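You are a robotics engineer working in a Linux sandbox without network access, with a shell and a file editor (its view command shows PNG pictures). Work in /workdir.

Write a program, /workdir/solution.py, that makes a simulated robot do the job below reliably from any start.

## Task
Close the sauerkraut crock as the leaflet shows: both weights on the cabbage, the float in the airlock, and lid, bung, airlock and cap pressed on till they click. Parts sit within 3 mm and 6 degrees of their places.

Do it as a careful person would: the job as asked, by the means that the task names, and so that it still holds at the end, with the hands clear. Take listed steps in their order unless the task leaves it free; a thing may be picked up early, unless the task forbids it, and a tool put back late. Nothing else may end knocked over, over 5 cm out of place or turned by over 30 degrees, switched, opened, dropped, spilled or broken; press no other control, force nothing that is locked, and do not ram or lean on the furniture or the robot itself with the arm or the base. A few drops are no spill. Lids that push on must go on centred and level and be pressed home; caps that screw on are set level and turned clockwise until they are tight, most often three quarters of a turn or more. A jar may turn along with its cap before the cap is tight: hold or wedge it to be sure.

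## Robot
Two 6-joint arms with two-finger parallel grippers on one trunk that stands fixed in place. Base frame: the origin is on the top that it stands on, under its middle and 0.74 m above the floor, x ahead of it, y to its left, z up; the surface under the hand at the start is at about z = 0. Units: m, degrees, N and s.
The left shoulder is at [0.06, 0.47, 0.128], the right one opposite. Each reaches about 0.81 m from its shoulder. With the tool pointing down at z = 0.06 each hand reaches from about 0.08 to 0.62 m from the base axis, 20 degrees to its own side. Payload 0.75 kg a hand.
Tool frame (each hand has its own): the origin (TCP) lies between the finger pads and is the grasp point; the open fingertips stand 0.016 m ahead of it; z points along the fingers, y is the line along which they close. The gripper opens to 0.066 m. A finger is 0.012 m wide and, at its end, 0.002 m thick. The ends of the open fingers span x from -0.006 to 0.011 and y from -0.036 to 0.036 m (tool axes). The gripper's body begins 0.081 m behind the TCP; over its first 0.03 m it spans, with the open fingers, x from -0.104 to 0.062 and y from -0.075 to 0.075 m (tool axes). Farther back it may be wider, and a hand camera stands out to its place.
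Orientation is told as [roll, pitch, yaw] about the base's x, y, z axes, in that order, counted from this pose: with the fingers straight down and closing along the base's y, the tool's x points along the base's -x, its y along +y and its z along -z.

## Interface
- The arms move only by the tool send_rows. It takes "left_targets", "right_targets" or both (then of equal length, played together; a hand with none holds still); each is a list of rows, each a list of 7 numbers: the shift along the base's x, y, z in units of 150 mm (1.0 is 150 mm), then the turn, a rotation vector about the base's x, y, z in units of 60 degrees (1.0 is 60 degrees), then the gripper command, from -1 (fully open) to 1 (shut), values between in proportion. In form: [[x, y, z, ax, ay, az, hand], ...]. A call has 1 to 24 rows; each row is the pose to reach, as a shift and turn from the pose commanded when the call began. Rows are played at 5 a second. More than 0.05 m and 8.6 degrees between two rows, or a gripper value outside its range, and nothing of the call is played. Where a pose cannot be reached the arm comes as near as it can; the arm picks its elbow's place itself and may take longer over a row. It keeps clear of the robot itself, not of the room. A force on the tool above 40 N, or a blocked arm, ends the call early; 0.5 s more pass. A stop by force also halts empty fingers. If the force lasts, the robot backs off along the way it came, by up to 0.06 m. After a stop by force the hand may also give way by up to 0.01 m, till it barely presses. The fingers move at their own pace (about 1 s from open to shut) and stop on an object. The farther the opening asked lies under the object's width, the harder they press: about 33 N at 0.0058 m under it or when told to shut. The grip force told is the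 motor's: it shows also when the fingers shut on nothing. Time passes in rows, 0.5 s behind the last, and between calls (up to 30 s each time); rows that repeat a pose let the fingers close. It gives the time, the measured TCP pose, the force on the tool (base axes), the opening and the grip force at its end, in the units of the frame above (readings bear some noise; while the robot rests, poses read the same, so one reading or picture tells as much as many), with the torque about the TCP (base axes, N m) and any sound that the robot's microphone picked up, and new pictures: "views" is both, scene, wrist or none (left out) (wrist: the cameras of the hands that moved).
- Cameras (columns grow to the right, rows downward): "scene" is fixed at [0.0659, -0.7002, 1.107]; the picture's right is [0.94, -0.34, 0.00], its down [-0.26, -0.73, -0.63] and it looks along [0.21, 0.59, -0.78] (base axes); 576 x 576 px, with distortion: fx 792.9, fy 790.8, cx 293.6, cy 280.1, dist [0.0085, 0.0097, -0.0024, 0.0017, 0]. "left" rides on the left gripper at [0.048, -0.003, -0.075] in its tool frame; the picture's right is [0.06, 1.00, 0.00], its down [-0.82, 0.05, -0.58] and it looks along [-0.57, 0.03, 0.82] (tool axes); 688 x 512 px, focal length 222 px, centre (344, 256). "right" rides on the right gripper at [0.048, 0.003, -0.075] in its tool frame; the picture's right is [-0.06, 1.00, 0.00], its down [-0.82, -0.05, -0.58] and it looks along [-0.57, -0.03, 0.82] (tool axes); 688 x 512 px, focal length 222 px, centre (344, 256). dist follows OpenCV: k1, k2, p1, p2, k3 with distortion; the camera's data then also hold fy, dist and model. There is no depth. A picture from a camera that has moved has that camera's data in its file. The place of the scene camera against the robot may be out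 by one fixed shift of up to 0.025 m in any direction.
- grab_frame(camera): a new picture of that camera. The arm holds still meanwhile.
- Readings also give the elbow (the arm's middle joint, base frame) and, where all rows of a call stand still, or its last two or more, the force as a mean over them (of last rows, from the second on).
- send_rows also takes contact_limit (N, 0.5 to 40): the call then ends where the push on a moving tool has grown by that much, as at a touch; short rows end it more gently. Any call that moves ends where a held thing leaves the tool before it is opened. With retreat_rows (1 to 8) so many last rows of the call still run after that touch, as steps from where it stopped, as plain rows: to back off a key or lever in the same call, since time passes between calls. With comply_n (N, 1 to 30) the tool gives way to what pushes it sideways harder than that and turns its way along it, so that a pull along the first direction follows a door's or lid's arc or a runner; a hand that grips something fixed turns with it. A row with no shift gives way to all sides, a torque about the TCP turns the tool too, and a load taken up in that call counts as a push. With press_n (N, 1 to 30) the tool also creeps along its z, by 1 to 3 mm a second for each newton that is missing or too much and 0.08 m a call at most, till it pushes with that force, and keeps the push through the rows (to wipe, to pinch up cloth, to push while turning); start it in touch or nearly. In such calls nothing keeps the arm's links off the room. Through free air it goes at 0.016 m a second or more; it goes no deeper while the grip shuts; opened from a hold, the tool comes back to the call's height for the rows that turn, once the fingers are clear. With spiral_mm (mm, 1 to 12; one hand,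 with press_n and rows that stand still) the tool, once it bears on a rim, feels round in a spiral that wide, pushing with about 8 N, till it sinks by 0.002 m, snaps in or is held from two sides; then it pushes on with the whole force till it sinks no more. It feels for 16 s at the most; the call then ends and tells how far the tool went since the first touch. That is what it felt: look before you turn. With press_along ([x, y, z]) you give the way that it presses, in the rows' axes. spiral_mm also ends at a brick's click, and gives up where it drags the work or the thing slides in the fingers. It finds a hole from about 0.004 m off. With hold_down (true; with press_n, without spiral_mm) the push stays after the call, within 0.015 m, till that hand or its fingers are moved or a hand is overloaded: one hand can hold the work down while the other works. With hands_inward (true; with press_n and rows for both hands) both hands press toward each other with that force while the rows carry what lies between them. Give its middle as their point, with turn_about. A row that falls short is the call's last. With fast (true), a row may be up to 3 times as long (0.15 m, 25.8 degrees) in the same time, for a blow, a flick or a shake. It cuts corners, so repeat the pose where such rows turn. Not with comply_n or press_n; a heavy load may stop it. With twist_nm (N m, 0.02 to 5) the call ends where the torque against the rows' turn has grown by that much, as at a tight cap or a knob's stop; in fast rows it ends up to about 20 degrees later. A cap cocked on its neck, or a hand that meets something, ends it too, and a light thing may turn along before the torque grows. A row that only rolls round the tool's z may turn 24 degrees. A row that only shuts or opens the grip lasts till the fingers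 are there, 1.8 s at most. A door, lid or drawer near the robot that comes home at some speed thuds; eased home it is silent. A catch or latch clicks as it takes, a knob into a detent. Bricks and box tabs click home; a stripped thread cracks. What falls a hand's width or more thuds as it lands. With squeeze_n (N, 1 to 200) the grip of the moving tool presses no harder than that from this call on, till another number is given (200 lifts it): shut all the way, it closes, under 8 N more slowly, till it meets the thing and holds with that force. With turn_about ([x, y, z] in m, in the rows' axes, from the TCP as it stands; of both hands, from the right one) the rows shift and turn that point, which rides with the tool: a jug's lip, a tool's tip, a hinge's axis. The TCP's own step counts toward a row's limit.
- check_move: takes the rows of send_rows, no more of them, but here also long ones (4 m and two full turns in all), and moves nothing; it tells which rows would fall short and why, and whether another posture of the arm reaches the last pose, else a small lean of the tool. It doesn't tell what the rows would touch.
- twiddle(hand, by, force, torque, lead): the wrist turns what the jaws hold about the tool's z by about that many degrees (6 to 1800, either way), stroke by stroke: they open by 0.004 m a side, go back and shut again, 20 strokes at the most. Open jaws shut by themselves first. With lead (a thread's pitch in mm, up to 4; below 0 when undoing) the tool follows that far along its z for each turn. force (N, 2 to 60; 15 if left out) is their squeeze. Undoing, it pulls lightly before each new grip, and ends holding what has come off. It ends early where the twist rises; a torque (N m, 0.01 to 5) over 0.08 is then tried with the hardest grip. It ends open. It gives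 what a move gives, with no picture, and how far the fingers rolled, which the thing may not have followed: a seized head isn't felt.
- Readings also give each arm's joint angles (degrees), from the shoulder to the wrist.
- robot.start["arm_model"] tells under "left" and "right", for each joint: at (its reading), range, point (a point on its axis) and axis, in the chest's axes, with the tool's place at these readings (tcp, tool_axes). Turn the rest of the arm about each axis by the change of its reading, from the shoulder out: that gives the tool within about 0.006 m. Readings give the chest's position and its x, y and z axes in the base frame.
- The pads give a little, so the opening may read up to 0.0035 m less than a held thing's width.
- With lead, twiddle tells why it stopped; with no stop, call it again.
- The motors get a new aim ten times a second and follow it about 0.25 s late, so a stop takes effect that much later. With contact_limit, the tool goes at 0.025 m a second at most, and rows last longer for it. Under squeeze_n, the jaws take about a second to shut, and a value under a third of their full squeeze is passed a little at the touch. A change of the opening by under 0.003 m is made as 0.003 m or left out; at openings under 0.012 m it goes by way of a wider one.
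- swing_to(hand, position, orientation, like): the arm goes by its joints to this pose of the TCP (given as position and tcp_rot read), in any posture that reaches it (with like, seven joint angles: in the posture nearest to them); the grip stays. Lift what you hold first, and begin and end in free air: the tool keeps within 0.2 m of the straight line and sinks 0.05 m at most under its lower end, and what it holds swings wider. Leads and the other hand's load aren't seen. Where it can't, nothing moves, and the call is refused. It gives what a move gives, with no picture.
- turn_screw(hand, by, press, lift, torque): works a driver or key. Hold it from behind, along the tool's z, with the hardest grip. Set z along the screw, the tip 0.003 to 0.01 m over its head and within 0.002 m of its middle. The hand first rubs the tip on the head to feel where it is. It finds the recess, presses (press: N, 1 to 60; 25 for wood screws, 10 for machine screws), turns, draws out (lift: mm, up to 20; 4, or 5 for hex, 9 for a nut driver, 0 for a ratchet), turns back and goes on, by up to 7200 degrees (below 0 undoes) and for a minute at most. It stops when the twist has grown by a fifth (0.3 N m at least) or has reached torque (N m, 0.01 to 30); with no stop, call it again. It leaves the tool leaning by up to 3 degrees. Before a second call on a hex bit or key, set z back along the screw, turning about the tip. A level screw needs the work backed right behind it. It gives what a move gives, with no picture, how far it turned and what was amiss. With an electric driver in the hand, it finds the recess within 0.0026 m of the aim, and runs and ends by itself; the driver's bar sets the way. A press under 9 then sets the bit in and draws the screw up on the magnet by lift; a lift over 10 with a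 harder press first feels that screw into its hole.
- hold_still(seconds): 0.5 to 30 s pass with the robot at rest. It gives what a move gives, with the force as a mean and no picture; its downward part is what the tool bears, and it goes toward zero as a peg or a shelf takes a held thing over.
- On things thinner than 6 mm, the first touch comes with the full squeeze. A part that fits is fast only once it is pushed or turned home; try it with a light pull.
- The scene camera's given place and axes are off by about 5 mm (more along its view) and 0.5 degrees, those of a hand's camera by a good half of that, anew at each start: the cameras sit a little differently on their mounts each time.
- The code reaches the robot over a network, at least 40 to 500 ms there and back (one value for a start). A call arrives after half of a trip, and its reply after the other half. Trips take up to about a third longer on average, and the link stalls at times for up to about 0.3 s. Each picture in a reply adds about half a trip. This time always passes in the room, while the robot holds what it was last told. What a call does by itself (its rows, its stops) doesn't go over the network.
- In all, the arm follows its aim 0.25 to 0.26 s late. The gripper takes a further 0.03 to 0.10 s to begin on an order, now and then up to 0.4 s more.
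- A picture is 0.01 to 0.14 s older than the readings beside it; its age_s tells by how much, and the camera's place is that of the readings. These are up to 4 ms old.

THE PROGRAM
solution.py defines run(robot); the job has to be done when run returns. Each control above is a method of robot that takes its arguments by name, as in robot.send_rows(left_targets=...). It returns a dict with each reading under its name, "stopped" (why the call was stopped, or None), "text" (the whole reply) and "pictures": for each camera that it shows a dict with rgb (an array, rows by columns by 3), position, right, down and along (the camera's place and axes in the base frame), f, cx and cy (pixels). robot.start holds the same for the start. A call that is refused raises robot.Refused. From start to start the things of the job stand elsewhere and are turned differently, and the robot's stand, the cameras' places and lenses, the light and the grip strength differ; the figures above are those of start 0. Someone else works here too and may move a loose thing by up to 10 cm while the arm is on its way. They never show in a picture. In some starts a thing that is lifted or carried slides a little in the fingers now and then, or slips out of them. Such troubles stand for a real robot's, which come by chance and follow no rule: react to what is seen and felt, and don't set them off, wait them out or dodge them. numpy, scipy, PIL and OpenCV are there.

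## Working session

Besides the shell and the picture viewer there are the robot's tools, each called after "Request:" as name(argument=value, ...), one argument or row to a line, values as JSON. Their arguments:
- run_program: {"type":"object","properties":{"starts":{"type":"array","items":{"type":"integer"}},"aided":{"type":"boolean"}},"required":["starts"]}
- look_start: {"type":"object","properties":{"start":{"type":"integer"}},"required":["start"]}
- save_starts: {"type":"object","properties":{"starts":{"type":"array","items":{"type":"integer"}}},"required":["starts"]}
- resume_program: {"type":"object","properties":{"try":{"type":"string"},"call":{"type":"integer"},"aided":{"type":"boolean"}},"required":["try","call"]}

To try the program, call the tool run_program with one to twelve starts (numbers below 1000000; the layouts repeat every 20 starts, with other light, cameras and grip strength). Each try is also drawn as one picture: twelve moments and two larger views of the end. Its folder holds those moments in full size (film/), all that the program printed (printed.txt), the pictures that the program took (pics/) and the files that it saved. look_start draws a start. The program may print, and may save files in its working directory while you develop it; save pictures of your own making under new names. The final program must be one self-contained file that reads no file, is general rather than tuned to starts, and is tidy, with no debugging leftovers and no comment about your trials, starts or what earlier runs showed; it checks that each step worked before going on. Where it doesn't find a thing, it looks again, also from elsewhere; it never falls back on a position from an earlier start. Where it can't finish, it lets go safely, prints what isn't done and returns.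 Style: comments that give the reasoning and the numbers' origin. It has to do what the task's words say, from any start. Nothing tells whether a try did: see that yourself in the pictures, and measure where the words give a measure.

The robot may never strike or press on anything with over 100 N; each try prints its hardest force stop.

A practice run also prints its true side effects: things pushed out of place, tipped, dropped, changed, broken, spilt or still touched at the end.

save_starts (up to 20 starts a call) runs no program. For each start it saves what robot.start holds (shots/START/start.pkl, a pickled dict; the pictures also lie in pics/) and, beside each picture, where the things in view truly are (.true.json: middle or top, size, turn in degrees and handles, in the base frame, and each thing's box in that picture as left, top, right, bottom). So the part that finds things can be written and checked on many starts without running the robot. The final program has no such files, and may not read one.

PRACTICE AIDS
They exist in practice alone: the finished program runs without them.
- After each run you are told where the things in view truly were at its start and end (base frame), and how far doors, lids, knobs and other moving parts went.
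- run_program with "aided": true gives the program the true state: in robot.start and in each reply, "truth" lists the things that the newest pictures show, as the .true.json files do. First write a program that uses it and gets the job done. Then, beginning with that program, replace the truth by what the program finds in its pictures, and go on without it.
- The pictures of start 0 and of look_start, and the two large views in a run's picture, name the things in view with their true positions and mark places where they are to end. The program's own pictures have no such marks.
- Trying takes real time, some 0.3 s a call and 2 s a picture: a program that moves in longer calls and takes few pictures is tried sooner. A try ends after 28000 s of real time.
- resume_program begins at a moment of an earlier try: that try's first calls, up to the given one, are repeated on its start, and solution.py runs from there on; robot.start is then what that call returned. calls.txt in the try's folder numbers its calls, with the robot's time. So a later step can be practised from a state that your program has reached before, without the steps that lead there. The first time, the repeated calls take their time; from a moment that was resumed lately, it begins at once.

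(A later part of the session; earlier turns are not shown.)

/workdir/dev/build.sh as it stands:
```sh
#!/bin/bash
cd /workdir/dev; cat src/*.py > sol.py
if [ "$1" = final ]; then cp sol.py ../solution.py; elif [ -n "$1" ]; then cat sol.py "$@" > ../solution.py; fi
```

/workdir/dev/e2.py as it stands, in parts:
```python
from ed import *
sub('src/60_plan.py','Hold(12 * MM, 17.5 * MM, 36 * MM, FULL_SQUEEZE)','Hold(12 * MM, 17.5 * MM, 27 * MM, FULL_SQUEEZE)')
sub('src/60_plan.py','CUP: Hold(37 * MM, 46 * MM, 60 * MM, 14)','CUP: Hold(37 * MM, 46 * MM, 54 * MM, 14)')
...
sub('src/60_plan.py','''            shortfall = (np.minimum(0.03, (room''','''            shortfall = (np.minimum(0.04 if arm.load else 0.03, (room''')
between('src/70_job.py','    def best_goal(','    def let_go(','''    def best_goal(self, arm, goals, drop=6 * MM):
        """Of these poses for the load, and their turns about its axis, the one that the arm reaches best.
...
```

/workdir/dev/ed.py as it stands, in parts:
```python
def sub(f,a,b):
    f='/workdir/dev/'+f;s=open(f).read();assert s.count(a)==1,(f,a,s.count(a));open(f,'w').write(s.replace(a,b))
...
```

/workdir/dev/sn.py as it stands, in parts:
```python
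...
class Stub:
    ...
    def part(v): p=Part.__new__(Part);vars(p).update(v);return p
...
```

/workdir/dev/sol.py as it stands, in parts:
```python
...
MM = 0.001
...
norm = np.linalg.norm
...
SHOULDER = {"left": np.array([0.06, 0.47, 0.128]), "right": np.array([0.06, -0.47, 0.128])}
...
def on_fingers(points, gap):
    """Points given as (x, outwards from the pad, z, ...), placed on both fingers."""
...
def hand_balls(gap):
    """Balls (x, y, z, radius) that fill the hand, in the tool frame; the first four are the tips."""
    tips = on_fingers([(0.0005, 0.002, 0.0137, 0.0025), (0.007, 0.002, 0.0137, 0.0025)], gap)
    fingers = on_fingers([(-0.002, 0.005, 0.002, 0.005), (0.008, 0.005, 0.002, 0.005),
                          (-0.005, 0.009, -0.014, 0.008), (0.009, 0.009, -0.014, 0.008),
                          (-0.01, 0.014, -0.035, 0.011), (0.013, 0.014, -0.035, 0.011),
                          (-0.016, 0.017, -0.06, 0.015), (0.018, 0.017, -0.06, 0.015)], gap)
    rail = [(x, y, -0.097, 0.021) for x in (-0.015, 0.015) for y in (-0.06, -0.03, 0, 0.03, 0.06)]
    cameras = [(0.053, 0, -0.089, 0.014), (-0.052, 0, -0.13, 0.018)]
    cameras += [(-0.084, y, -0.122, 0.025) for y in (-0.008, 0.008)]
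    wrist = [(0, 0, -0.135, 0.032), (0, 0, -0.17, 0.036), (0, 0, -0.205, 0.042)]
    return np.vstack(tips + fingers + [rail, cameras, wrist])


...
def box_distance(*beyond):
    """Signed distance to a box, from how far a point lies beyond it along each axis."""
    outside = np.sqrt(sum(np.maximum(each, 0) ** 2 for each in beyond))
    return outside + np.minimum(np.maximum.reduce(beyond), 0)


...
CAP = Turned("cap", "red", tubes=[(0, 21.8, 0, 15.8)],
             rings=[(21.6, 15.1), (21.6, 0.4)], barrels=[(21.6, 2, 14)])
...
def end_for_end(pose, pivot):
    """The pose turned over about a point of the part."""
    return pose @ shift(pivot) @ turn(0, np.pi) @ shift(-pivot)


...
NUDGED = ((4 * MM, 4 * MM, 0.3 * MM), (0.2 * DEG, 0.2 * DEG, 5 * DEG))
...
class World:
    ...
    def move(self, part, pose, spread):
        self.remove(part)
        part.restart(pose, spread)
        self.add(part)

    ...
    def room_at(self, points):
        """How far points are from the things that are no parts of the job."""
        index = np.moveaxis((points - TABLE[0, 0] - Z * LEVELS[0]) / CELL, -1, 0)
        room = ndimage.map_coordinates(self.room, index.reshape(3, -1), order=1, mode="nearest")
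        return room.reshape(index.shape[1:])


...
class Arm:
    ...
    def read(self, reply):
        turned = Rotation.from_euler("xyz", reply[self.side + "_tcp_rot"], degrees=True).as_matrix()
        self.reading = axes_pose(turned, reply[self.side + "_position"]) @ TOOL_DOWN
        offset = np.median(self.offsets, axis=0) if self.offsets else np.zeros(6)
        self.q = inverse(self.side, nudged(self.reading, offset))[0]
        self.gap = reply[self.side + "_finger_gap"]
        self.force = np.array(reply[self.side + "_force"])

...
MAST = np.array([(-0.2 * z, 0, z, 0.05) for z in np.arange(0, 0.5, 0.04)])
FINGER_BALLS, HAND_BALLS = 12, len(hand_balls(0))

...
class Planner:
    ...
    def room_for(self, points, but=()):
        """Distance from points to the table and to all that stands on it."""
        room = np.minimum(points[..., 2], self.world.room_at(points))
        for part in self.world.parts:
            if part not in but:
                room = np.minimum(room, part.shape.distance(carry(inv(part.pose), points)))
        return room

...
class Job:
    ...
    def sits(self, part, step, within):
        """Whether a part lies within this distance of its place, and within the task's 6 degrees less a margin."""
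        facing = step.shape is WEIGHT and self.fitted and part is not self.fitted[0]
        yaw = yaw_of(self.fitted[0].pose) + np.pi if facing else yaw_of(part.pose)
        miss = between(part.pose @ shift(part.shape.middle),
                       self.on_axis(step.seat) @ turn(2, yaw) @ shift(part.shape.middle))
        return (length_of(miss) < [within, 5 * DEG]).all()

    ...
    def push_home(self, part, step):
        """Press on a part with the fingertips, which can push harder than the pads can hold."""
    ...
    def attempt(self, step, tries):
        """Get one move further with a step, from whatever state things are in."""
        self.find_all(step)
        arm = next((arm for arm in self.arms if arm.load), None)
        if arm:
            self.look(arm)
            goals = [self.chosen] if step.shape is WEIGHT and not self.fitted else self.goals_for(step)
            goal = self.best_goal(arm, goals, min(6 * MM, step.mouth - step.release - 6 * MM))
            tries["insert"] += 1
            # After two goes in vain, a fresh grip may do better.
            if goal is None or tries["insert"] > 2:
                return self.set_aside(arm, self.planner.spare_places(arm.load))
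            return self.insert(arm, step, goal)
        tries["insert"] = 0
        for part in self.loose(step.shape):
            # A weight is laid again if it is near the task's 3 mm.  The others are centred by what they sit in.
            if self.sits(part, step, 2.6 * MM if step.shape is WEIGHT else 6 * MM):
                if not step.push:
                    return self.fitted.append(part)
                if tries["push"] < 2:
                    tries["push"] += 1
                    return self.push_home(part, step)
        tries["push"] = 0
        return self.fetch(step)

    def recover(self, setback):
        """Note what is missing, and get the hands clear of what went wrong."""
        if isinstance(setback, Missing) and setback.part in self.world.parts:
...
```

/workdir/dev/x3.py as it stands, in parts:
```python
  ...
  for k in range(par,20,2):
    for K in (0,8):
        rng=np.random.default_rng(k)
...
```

```bash
cd /workdir/dev; grep -n "FINGER_BALLS\|hand_balls\|\[:4\]" src/*.py; cat > /workdir/tmp/e.py <<'E'
from ed import *
sub('src/10_geometry.py','''    """Balls (x, y, z, radius) that fill the hand, in the tool frame; the first four are the tips."""
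    tips = on_fingers([(0.0005, 0.002, 0.0137, 0.0025), (0.007, 0.002, 0.0137, 0.0025)], gap)
    fingers = on_fingers([(-0.002, 0.005, 0.002, 0.005), (0.008, 0.005, 0.002, 0.005),
                          (-0.005, 0.009, -0.014, 0.008), (0.009, 0.009, -0.014, 0.008),
                          (-0.01, 0.014, -0.035, 0.011), (0.013, 0.014, -0.035, 0.011),
                          (-0.016, 0.017, -0.06, 0.015), (0.018, 0.017, -0.06, 0.015)], gap)
''','''    """Balls (x, y, z, radius) that fill the hand, in the tool frame; the first twelve are the fingers' ends."""
    ends = on_fingers([(0.0005, 0.002, 0.0137, 0.0025), (0.007, 0.002, 0.0137, 0.0025),
                       (-0.002, 0.005, 0.002, 0.005), (0.008, 0.005, 0.002, 0.005),
                       (-0.005, 0.009, -0.014, 0.008), (0.009, 0.009, -0.014, 0.008)], gap)
    roots = on_fingers([(-0.01, 0.014, -0.035, 0.011), (0.013, 0.014, -0.035, 0.011),
                        (-0.016, 0.017, -0.06, 0.015), (0.018, 0.017, -0.06, 0.015)], gap)
''')
sub('src/10_geometry.py','np.vstack(tips + fingers + [rail','np.vstack(ends + roots + [rail')
sub('src/60_plan.py','''FINGER_BALLS, HAND_BALLS =''','''# The robot refuses to move a hand into a cylinder around each arm's stand; its size is from check_move.
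STAND_RADIUS, STAND_HEIGHT = 0.11, 0.085
FINGER_BALLS, HAND_BALLS =''')
sub('src/60_plan.py','''        room = np.minimum(points[..., 2], self.world.room_at(points))
''','''        room = np.minimum(points[..., 2], self.world.room_at(points))
        from_stand = np.minimum(*(norm((points - shoulder)[..., :2], axis=-1) for shoulder in SHOULDER.values()))
        room = np.minimum(room, box_distance(from_stand - STAND_RADIUS, points[..., 2] - STAND_HEIGHT))
''')
sub('src/70_job.py','''                    return self.push_home(part, step)
        tries["push"] = 0
''','''                    return self.push_home(part, step)
            if step.shape is CAP and self.sits(part, step._replace(seat=step.mouth), 5 * MM):
                # Only with its closed end down can the cap rest level on the airlock's rim.
                self.world.move(part, end_for_end(part.pose, CAP.middle), NUDGED)
        tries["push"] = 0
''')
E
PYTHONPATH=. python /workdir/tmp/e.py; ./build.sh; awk 'length>120' sol.py
export OMP_NUM_THREADS=1 OPENBLAS_NUM_THREADS=1; sed -i 's/for K in (0,8):/for K in (7,):/' x3.py; (timeout 560 python x3.py 0 10 > /workdir/tmp/a0.txt 2>&1 &  timeout 560 python x3.py 1 10 > /workdir/tmp/a1.txt 2>&1; wait); cat /workdir/tmp/a0.txt /workdir/tmp/a1.txt
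```

```text
src/10_geometry.py:186:def hand_balls(gap):
src/10_geometry.py:203:    hand = hand_balls(gap)
src/50_arm.py:117:            self.send(aims[abs(path - self.q).max(1).argmin()::-8][:4])
src/60_plan.py:15:FINGER_BALLS, HAND_BALLS = 12, len(hand_balls(0))
src/60_plan.py:75:        radii = radii + 5 * MM * (np.arange(len(radii)) >= FINGER_BALLS)
src/60_plan.py:79:        for *centre, size in np.vstack([np.c_[others, sizes][FINGER_BALLS:], MAST]):
0 K7: weight 0.6 weight 0.9 lid 2.1 bung 1.5 airlock 3.7 float 2.6 cap 5.0   bad []
2 K7: weight 0.8 weight 1.3 lid 0.6 bung 1.8 airlock 4.1 float 1.7 cap 3.8   bad []
4 K7: weight 0.9 weight 1.0 lid 1.0 bung 2.1 airlock 3.4 float 1.9 cap 5.0   bad []
6 K7: weight 2.2 weight 2.3 lid 0.7 bung 3.2 airlock 3.6 float 3.7 cap 2.7   bad []
8 K7: weight 0.7 weight 1.0 lid 4.5 bung 1.7 airlock inf/8.6 float 1.4 cap inf/7.8   bad [('airlock', 713, -65, 71), ('airlock', 714, -128, 78), ('airlock', 698, -47, 43)]
10 K7: weight 0.6 weight 0.7 lid 1.2 bung 2.2 airlock 3.2 float 2.0 cap 4.6   bad []
12 K7: weight 1.2 weight 1.3 lid 0.6 bung 1.7 airlock 3.0 float 2.3 cap 2.3   bad [('weight', 384, 64, -23)]
14 K7: weight 0.7 weight 1.7 lid 0.3 bung 2.0 airlock 3.6 float 2.9 cap 2.6   bad []
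16 K7: weight 2.0 weight 2.5 lid 0.4 bung 2.9 airlock 13.6/3.9 float 2.6 cap 5.6   bad []
18 K7: weight 0.8 weight 0.8 lid 1.7 bung 2.1 airlock 11.3/8.0 float 2.0 cap 9.9   bad [('airlock', 676, 52, -125), ('airlock', 559, 104, -89), ('airlock', 656, 76, -131), ('airlock', 650, 62, -130), ('airlock', 659, 84, -109), ('airlock', 660, 87, -84)]
1 K7: weight 0.8 weight 1.4 lid 0.5 bung 2.4 airlock 12.6/4.1 float 2.1 cap 3.7   bad []
3 K7: weight 0.5 weight 0.7 lid 1.3 bung 1.7 airlock inf/13.8 float 1.5 cap 3.7   bad [('airlock', 654, 77, -27), ('airlock', 655, -20, -13), ('airlock', 688, 26, -3), ('airlock', 677, 40, -14)]
5 K7: weight 0.8 weight 1.0 lid 0.6 bung 2.1 airlock 3.5 float 2.2 cap 3.6   bad []
7 K7: weight 0.8 weight 1.0 lid 0.5 bung 2.3 airlock 3.2 float 2.3 cap 3.1   bad []
9 K7: weight 0.7 weight 0.8 lid 1.7 bung 2.3 airlock inf/11.1 float 2.1 cap 5.0   bad []
11 K7: weight 1.0 weight 1.2 lid 0.6 bung 2.6 airlock 29.4/14.6 float 2.6 cap 3.1   bad [('airlock', 733, -119, -110), ('airlock', 726, -78, -102), ('airlock', 740, -206, -91), ('airlock', 749, -96, -121)]
13 K7: weight 1.1 weight 1.8 lid 0.4 bung 2.4 airlock 3.9 float 2.9 cap 3.1   bad []
15 K7: weight 0.6 weight 1.1 lid 1.5 bung 1.8 airlock 13.5/5.7 float 1.9 cap 3.6   bad []
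17 K7: weight 3.1 weight 3.1 lid 2.1 bung 3.7 airlock 3.5 float 4.8 cap 6.3   bad []
19 K7: weight 2.9 weight 2.9 lid 0.5 bung 3.9 airlock 11.9/6.9 float 6.2 cap 2.4   bad []
```

```bash
cd /workdir/dev && ./build.sh w_log.py && wc -l ../solution.py sol.py && python -c "import ast;ast.parse(open('/workdir/solution.py').read())" && ls ../runs | tail -5
```

```text
  2053 ../solution.py
  1902 sol.py
  3955 total
S15
S16
S17
S18
S19
```

```bash
cd /workdir/dev && cat src/10_geometry.py src/20_shapes.py
```

```text
"""Close a sauerkraut crock: two weights, then lid, bung, airlock, float and cap.

Both hand cameras first look over the table.  Models of the parts are fitted to
the pictures, which finds the parts and calibrates the arms on them.  Each part
is then taken by the hand that suits it best, measured in the fingers against
the crock, and lowered into place.  A push fit counts as done when it has
clicked, a loose part when it is seen to lie in its place.  After any setback
(a part that was moved, has slipped or doesn't click) the hands are drawn clear
and the step goes on from the state that things are then found in.
"""
import copy
import itertools
from collections import Counter, namedtuple

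import cv2
import numpy as np
from scipy import ndimage
from scipy.optimize import lsq_linear
from scipy.spatial.transform import Rotation

# ---------------------------------------------------------------------------
# Poses: 4x4 matrices, in metres and radians.  Most helpers take whole arrays.
# ---------------------------------------------------------------------------
MM = 0.001
DEG = np.pi / 180
X, Y, Z = np.eye(3)
inv = np.linalg.inv
norm = np.linalg.norm


def shift(offset):
    offset = np.asarray(offset, float)
    pose = np.broadcast_to(np.eye(4), offset.shape[:-1] + (4, 4)).copy()
    pose[..., :3, 3] = offset
    return pose


def turn(axis, angle):
    """Rotation about the x, y or z axis (0, 1, 2)."""
    angle = np.asarray(angle, float)
    pose = shift(np.zeros(angle.shape + (3,)))
    i, j = (axis + 1) % 3, (axis + 2) % 3
    pose[..., i, i] = pose[..., j, j] = np.cos(angle)
    pose[..., j, i] = np.sin(angle)
    pose[..., i, j] = -np.sin(angle)
    return pose


def from_twist(twist):
    """Pose from six numbers: a shift and a rotation vector."""
    pose = shift(twist[..., :3])
    pose[..., :3, :3] = Rotation.from_rotvec(twist[..., 3:]).as_matrix()
    return pose


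def to_twist(pose):
    return np.concatenate([pose[..., :3, 3], Rotation.from_matrix(pose[..., :3, :3]).as_rotvec()], -1)


def between(start, end):
    """Shift and turn from one pose to another, both along the base's axes."""
    step = shift(end[..., :3, 3] - start[..., :3, 3])
    step[..., :3, :3] = end[..., :3, :3] @ np.swapaxes(start[..., :3, :3], -1, -2)
    return to_twist(step)


def nudged(pose, twist):
    """The pose shifted and turned about its own origin, along the base's axes."""
    result = shift(pose[..., :3, 3] + twist[..., :3])
    result[..., :3, :3] = Rotation.from_rotvec(twist[..., 3:]).as_matrix() @ pose[..., :3, :3]
    return result


def carry(pose, points):
    return np.asarray(points) @ np.swapaxes(pose[..., :3, :3], -1, -2) + (
        pose[..., None, :3, 3] if pose.ndim > 2 else pose[:3, 3])


def raised(pose, height):
    return shift(Z * height) @ pose


def axes_pose(axes, position):
    """Pose from rounded axes (columns), made square again."""
    u, _, vt = np.linalg.svd(axes)
    pose = shift(position)
    pose[:3, :3] = u @ vt
    return pose


def lean_of(pose):
    """Angle between a pose's z axis and the vertical."""
    return np.arccos(np.clip(pose[..., 2, 2], -1, 1))


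# ---------------------------------------------------------------------------
# The arms.  Link lengths are those of robot.start["arm_model"] turned back to
# zero readings, where the arm points straight up.  Here q holds the six moving
# joints, with signs chosen so that both arms obey the same formulas.
# ---------------------------------------------------------------------------
SIDES = ("left", "right")
SHOULDER = {"left": np.array([0.06, 0.47, 0.128]), "right": np.array([0.06, -0.47, 0.128])}
UPPER_ARM = np.array([0.0595, 0.0, 0.3])
FOREARM = 0.3
HAND_LENGTH = 0.1998
FULL_REACH = norm(UPPER_ARM) + FOREARM
# The back of the elbow as a ball: how far up the upper arm it is, and its radius.
ELBOW_BACK = (0.29, 0.05)
# The joint ranges less a few degrees for sag and zero errors; the wrist's pitch
# also stays off 0, where the two roll joints line up.
Q_LOW = np.array([-168, -60, 5, -168, 14, -168]) * DEG
Q_HIGH = np.array([168, 68, 170, 168, 122, 168]) * DEG
TOOL_DOWN = turn(1, np.pi)
# The hand cameras in the tool frame, as the interface gives them (right, down, along).
CAMERA_MOUNT = {
    "left": axes_pose([[0.0601, -0.8166, -0.574], [0.9982, 0.0492, 0.0345], [0, -0.575, 0.8181]],
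                      [0.0476, -0.0029, -0.0751]),
    "right": axes_pose([[-0.0601, -0.8166, -0.574], [0.9982, -0.0492, -0.0345], [0, -0.575, 0.8181]],
                       [0.0476, 0.0029, -0.0751])}


def links(side, q):
    """The frame after each of the six joints."""
    q = np.moveaxis(np.asarray(q), -1, 0)
    frames = [shift(SHOULDER[side]) @ turn(2, q[0])]
    frames.append(frames[-1] @ turn(1, q[1]))
    frames.append(frames[-1] @ shift(UPPER_ARM) @ turn(1, q[2]))
    frames.append(frames[-1] @ shift(Z * FOREARM) @ turn(2, q[3]))
    frames.append(frames[-1] @ turn(1, q[4]))
    frames.append(frames[-1] @ turn(2, q[5]))
    return frames


def forward(side, q):
    return links(side, q)[-1] @ shift(Z * HAND_LENGTH)


def jacobian(side, q, point):
    """Shift of a point on the hand, and the hand's turn, for each joint (..., 6, 6)."""
    columns = []
    for frame, k in zip(links(side, q), (2, 1, 1, 2, 1, 2)):
        axis = frame[..., :3, k]
        columns.append(np.concatenate([np.cross(axis, point - frame[..., :3, 3]), axis], -1))
    return np.stack(columns, -1)


def inverse(side, tool, longest=FULL_REACH):
    """Elbow-up joint angles for tool poses, and how far the wrist is from the shoulder.

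    Where that is more than the longest span allowed, the wrist stops short."""
    wrist = tool[..., :3, 3] - HAND_LENGTH * tool[..., :3, 2] - SHOULDER[side]
    span = norm(wrist, axis=-1)
    upper, bend, used = norm(UPPER_ARM), np.arctan2(UPPER_ARM[0], UPPER_ARM[2]), np.minimum(span, longest)
    at_shoulder = np.arccos(np.clip((upper**2 + used**2 - FOREARM**2) / (2 * upper * used), -1, 1))
    at_elbow = np.arccos(np.clip((upper**2 + FOREARM**2 - used**2) / (2 * upper * FOREARM), -1, 1))
    waist = np.arctan2(wrist[..., 1], wrist[..., 0])
    shoulder = np.arccos(wrist[..., 2] / span) - at_shoulder - bend
    elbow = np.pi - at_elbow + bend
    rest = turn(1, -shoulder - elbow) @ turn(2, -waist) @ tool
    return np.stack([waist, shoulder, elbow, np.arctan2(rest[..., 1, 2], rest[..., 0, 2]), lean_of(rest),
                     np.arctan2(rest[..., 2, 1], -rest[..., 2, 0])], -1), span


def aimed(position, heading, lean):
    """Tool pose with level jaws; it leans towards the heading, with the camera on the low side."""
    return shift(position) @ turn(2, heading) @ turn(1, -np.asarray(lean)) @ TOOL_DOWN


# The fingers, measured in the hand cameras' pictures.  Their ends are 11 mm wide
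# and toe in, so they bear on a thing just behind the tips, a little off the TCP.
FINGER_TIP = 0.0162
FINGER_MIDDLE = np.array([0.0037, -0.001, 0.0])
OPEN_GAP = 0.066


def on_fingers(points, gap):
    """Points given as (x, outwards from the pad, z, ...), placed on both fingers."""
    both = []
    for sign in (-1, 1):
        placed = np.array(points, float)
        placed[:, 1] = sign * (placed[:, 1] + gap / 2) + FINGER_MIDDLE[1]
        both.append(placed)
    return both


def hand_balls(gap):
    """Balls (x, y, z, radius) that fill the hand, in the tool frame; the first twelve are the fingers' ends."""
    ends = on_fingers([(0.0005, 0.002, 0.0137, 0.0025), (0.007, 0.002, 0.0137, 0.0025),
                       (-0.002, 0.005, 0.002, 0.005), (0.008, 0.005, 0.002, 0.005),
                       (-0.005, 0.009, -0.014, 0.008), (0.009, 0.009, -0.014, 0.008)], gap)
    roots = on_fingers([(-0.01, 0.014, -0.035, 0.011), (0.013, 0.014, -0.035, 0.011),
                        (-0.016, 0.017, -0.06, 0.015), (0.018, 0.017, -0.06, 0.015)], gap)
    rail = [(x, y, -0.097, 0.021) for x in (-0.015, 0.015) for y in (-0.06, -0.03, 0, 0.03, 0.06)]
    cameras = [(0.053, 0, -0.089, 0.014), (-0.052, 0, -0.13, 0.018)]
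    cameras += [(-0.084, y, -0.122, 0.025) for y in (-0.008, 0.008)]
    wrist = [(0, 0, -0.135, 0.032), (0, 0, -0.17, 0.036), (0, 0, -0.205, 0.042)]
    return np.vstack(ends + roots + [rail, cameras, wrist])


def arm_balls(side, q, gap):
    """Centres and radii of the balls that fill the hand, the forearm and the elbow."""
    frames = links(side, q)
    hand = hand_balls(gap)
    forearm = np.outer(np.linspace(0, 0.25, 6), Z)
    centres = [carry(frames[-1] @ shift(Z * HAND_LENGTH), hand[:, :3]), carry(frames[2], forearm),
               carry(frames[1], np.outer([ELBOW_BACK[0], 0.2], Z))]
    return np.concatenate(centres, -2), np.r_[hand[:, 3], 0.055, 0.04, 0.03, 0.03, 0.035, 0.04, ELBOW_BACK[1], 0.035]


# ---------------------------------------------------------------------------
# The parts.  All sizes are in mm, measured by fitting these models to
# hand-camera pictures.  A part's frame has z up as it sits on the crock, with
# the origin under its axis.
# ---------------------------------------------------------------------------
def arc(radius, height, start=0.0, end=2 * np.pi):
    """Points along a level circle, and the step from each to the next."""
    count = int((end - start) / (2 * np.pi) * (24 + 900 * radius))
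    step = (end - start) / count
    angle = start + (np.arange(count) + 0.5) * step
    points = np.c_[radius * np.cos(angle), radius * np.sin(angle), np.full(count, height)]
    return points, np.cross(Z, points) * step


def segment(start, end):
    """Points about 3 mm apart along a line, and the step from each to the next."""
    start, end = np.asarray(start, float), np.asarray(end, float)
    count = 2 + int(norm(end - start) / (3 * MM))
    step = (end - start) / count
    return start + (np.arange(count)[:, None] + 0.5) * step, np.tile(step, (count, 1))


def joined(curves):
    return tuple(np.vstack(each) for each in zip(*curves))


def box_distance(*beyond):
    """Signed distance to a box, from how far a point lies beyond it along each axis."""
    outside = np.sqrt(sum(np.maximum(each, 0) ** 2 for each in beyond))
    return outside + np.minimum(np.maximum.reduce(beyond), 0)


class Turned:
    """A round part, made of tubes (inner radius, outer radius, bottom, top).

    rings are its circular edges (radius, height), barrels the walls whose
    outline shows (radius, bottom, top)."""
    round = True

    def __init__(self, name, colour, tubes, rings, barrels):
        self.name, self.colour = name, colour
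        self.tubes = np.array(tubes, float) * MM
        self.rings = [arc(radius * MM, height * MM) for radius, height in rings]
        self.barrels = np.array(barrels, float) * MM
        self.pieces = [np.vstack([arc(outer, low)[0], arc(outer, high)[0]]) for _, outer, low, high in self.tubes]
        self.radius, self.height = self.tubes[:, 1].max(), self.tubes[:, 3].max()
        self.middle = Z * self.height / 2

    def edges(self, eye):
        curves = list(self.rings)
        for radius, low, high in self.barrels:
            spread = np.arccos(min(1.0, radius / max(norm(eye[:2]), MM)))
            for angle in np.arctan2(eye[1], eye[0]) + np.array([-spread, spread]):
                foot = radius * np.array([np.cos(angle), np.sin(angle), 0])
                curves.append(segment(foot + Z * low, foot + Z * high))
        return joined(curves)

    def distance(self, points):
        r, z = np.hypot(points[..., 0], points[..., 1]), points[..., 2]
        return np.minimum.reduce([
            box_distance(np.maximum(r - outer, inner - r) if inner else r - outer, np.maximum(z - high, low - z))
            for inner, outer, low, high in self.tubes])

    def topped(self, other, height):
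        """This shape with another one fast on its axis, at this height."""
        both = copy.copy(self)
        both.tubes = np.vstack([self.tubes, other.tubes + [0, 0, height, height]])
        both.barrels = np.vstack([self.barrels, other.barrels + [0, height, height]])
        both.rings = self.rings + [(points + Z * height, steps) for points, steps in other.rings]
        both.pieces = self.pieces + [piece + Z * height for piece in other.pieces]
        both.height = height + other.height
        both.middle = Z * both.height / 2
        return both


class HalfDisc:
    """A weight: half a disc on the +y side of its frame, with a bar along x to hold it by."""
    name, colour, round = "weight", "clay", False
    radius, flat, thickness, taper, height = 61.8 * MM, 1.5 * MM, 15 * MM, 1.2 * MM, 31 * MM
    bar_length, bar_width, bar_y = 46 * MM, 12 * MM, 26.3 * MM
    middle = np.array([0, bar_y, thickness / 2])

    def __init__(self):
        curves = []
        for inset, height in ((self.taper, 0), (0, self.thickness)):
            radius, flat = self.radius - inset, self.flat + inset
            cut = np.arcsin(flat / radius)
            curves += [arc(radius, height, cut, np.pi - cut), segment([-radius, flat, height], [radius, flat, height])]
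        self.points, self.steps = joined(curves)
        bar = itertools.product(np.array([-0.5, 0.5]) * self.bar_length,
                                np.array([-0.5, 0.5]) * self.bar_width + self.bar_y, (self.thickness, self.height))
        self.pieces = [self.points, np.array(list(bar))]

    def edges(self, eye):
        """The disc's outline only: soft shadows blur the bar's edges and those between two faces."""
        outwards = np.cross(self.steps, Z) / norm(self.steps, axis=1, keepdims=True) - Z * self.taper / self.thickness
        wall_shows = ((eye - self.points) * outwards).sum(1) > 0
        face_shows = (eye[2] > self.points[:, 2]) == (self.points[:, 2] > 0)
        return self.points[wall_shows != face_shows], self.steps[wall_shows != face_shows]

    def distance(self, points):
        x, y, z = np.moveaxis(points, -1, 0)
        inset = self.taper * np.clip(1 - z / self.thickness, 0, 1)
        disc = box_distance(np.hypot(x, y) - self.radius + inset, self.flat + inset - y,
                            np.maximum(z - self.thickness, -z))
        bar = box_distance(abs(x) - self.bar_length / 2, abs(y - self.bar_y) - self.bar_width / 2,
                           np.maximum(z - self.height, -z))
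        return np.minimum(disc, bar)


class Fingers:
    """The straight edges of the open fingers, in the tool frame."""
    round = False
    LINES = [(-0.0027, 0.0003, 0.012), (-0.02, 0.0051, -0.035),
             (0.0098, 0.0022, 0.012), (0.0153, 0.0143, -0.015),
             (-0.001, 0.0, FINGER_TIP), (0.0085, 0.0, FINGER_TIP)]

    def __init__(self, gap):
        self.curves = joined([segment(*ends) for finger in on_fingers(self.LINES, gap)
                              for ends in finger.reshape(-1, 2, 3)])

    def edges(self, eye):
        return self.curves


RIM, CABBAGE = 135 * MM, 98 * MM
CROCK = Turned("crock", "green", tubes=[(64, 78, 124.6, 135), (64, 74, 8, 130), (0, 74, 8, 98), (0, 71, 0, 20)],
               rings=[(78, 135.1), (63.9, 135.1), (78, 124.6), (64, 98), (74.1, 112.8), (74.1, 108.2), (74.1, 8)],
               barrels=[(74.1, 25, 100)])
WEIGHT = HalfDisc()
LID = Turned("lid", "wood", tubes=[(14, 78, 8, 20), (14, 23, 10, 36), (14, 63, 0, 18)],
             rings=[(78, 20.1), (78, 8), (23, 36), (14, 36.1), (23, 20.1)], barrels=[(23, 22, 35)])
BUNG = Turned("bung", "black", tubes=[(6, 18, 14, 26), (6, 12.5, 0, 24)],
              rings=[(17.5, 25.8), (17.9, 14.2), (6, 26), (12.2, 0.3)], barrels=[(17.9, 15, 25)])
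CUP = Turned("airlock", "pale", tubes=[(15.7, 18.5, 22, 77), (0, 18.5, 22, 25), (0, 4.7, 0, 24)],
             rings=[(18.3, 77), (18.3, 22), (3.2, 0.2)], barrels=[(18.3, 24, 75), (4.7, 5, 20)])
BARREL = Z * CUP.tubes[0, 2:].mean()  # the middle of the airlock's wide part
FLOAT = Turned("float", "amber", tubes=[(0, 11.3, 0, 35.8)],
               rings=[(10.6, 35.8), (11.2, 0.3)], barrels=[(11.3, 2, 34)])
CAP = Turned("cap", "red", tubes=[(0, 21.8, 0, 15.8)],
             rings=[(21.6, 15.1), (21.6, 0.4)], barrels=[(21.6, 2, 14)])


def resting(shape, tipped):
    """The part on the table, its middle over the origin, tipped about y by this angle."""
    pose = turn(1, tipped) @ shift(-shape.middle)
    return raised(pose, -carry(pose, np.vstack(shape.pieces))[:, 2].min())


# How each part can lie.  The first way is the usual one; the others follow a fall.
# On its side the bung may rest on its flange alone, or tip onto the end of its cone.
UPRIGHT, LYING, UPSIDE_DOWN = 0.0, np.pi / 2, np.pi
RESTS = {shape: [resting(shape, angle) for angle in angles] for shape, angles in {
    CROCK: [UPRIGHT], WEIGHT: [UPRIGHT], LID: [UPRIGHT], BUNG: [UPRIGHT, UPSIDE_DOWN, LYING, 68 * DEG],
    CUP: [LYING, UPSIDE_DOWN], FLOAT: [UPRIGHT, UPSIDE_DOWN, LYING], CAP: [UPRIGHT, UPSIDE_DOWN, LYING]}.items()}
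# These have the same outline either way up; only trying them on tells which end is open.
ALIKE_AT_BOTH_ENDS = (FLOAT, CAP)


def lies(pose):
    return abs(pose[2, 2]) < 0.7


def upturned(pose):
    return pose[2, 2] < -0.7


def end_for_end(pose, pivot):
    """The pose turned over about a point of the part."""
    return pose @ shift(pivot) @ turn(0, np.pi) @ shift(-pivot)


def yaw_of(pose):
    """The way that a lying part's axis points, or else its x axis."""
    return np.arctan2(*pose[1::-1, 2 if lies(pose) else 0])


def levelled(shape, pose, rests):
    """The nearest of these ways of resting, slid and turned on its floor to where the pose is."""
    middle = carry(pose, shape.middle)
    rest = min(rests, key=lambda rest: abs(lean_of(rest) - lean_of(pose))
               + 10 * abs(carry(rest, shape.middle)[2] - middle[2]))
    return (shift(middle * [1, 1, 0]) @ turn(2, yaw_of(pose) - yaw_of(rest))
            @ shift(carry(rest, shape.middle) * [-1, -1, 0]) @ rest)
```

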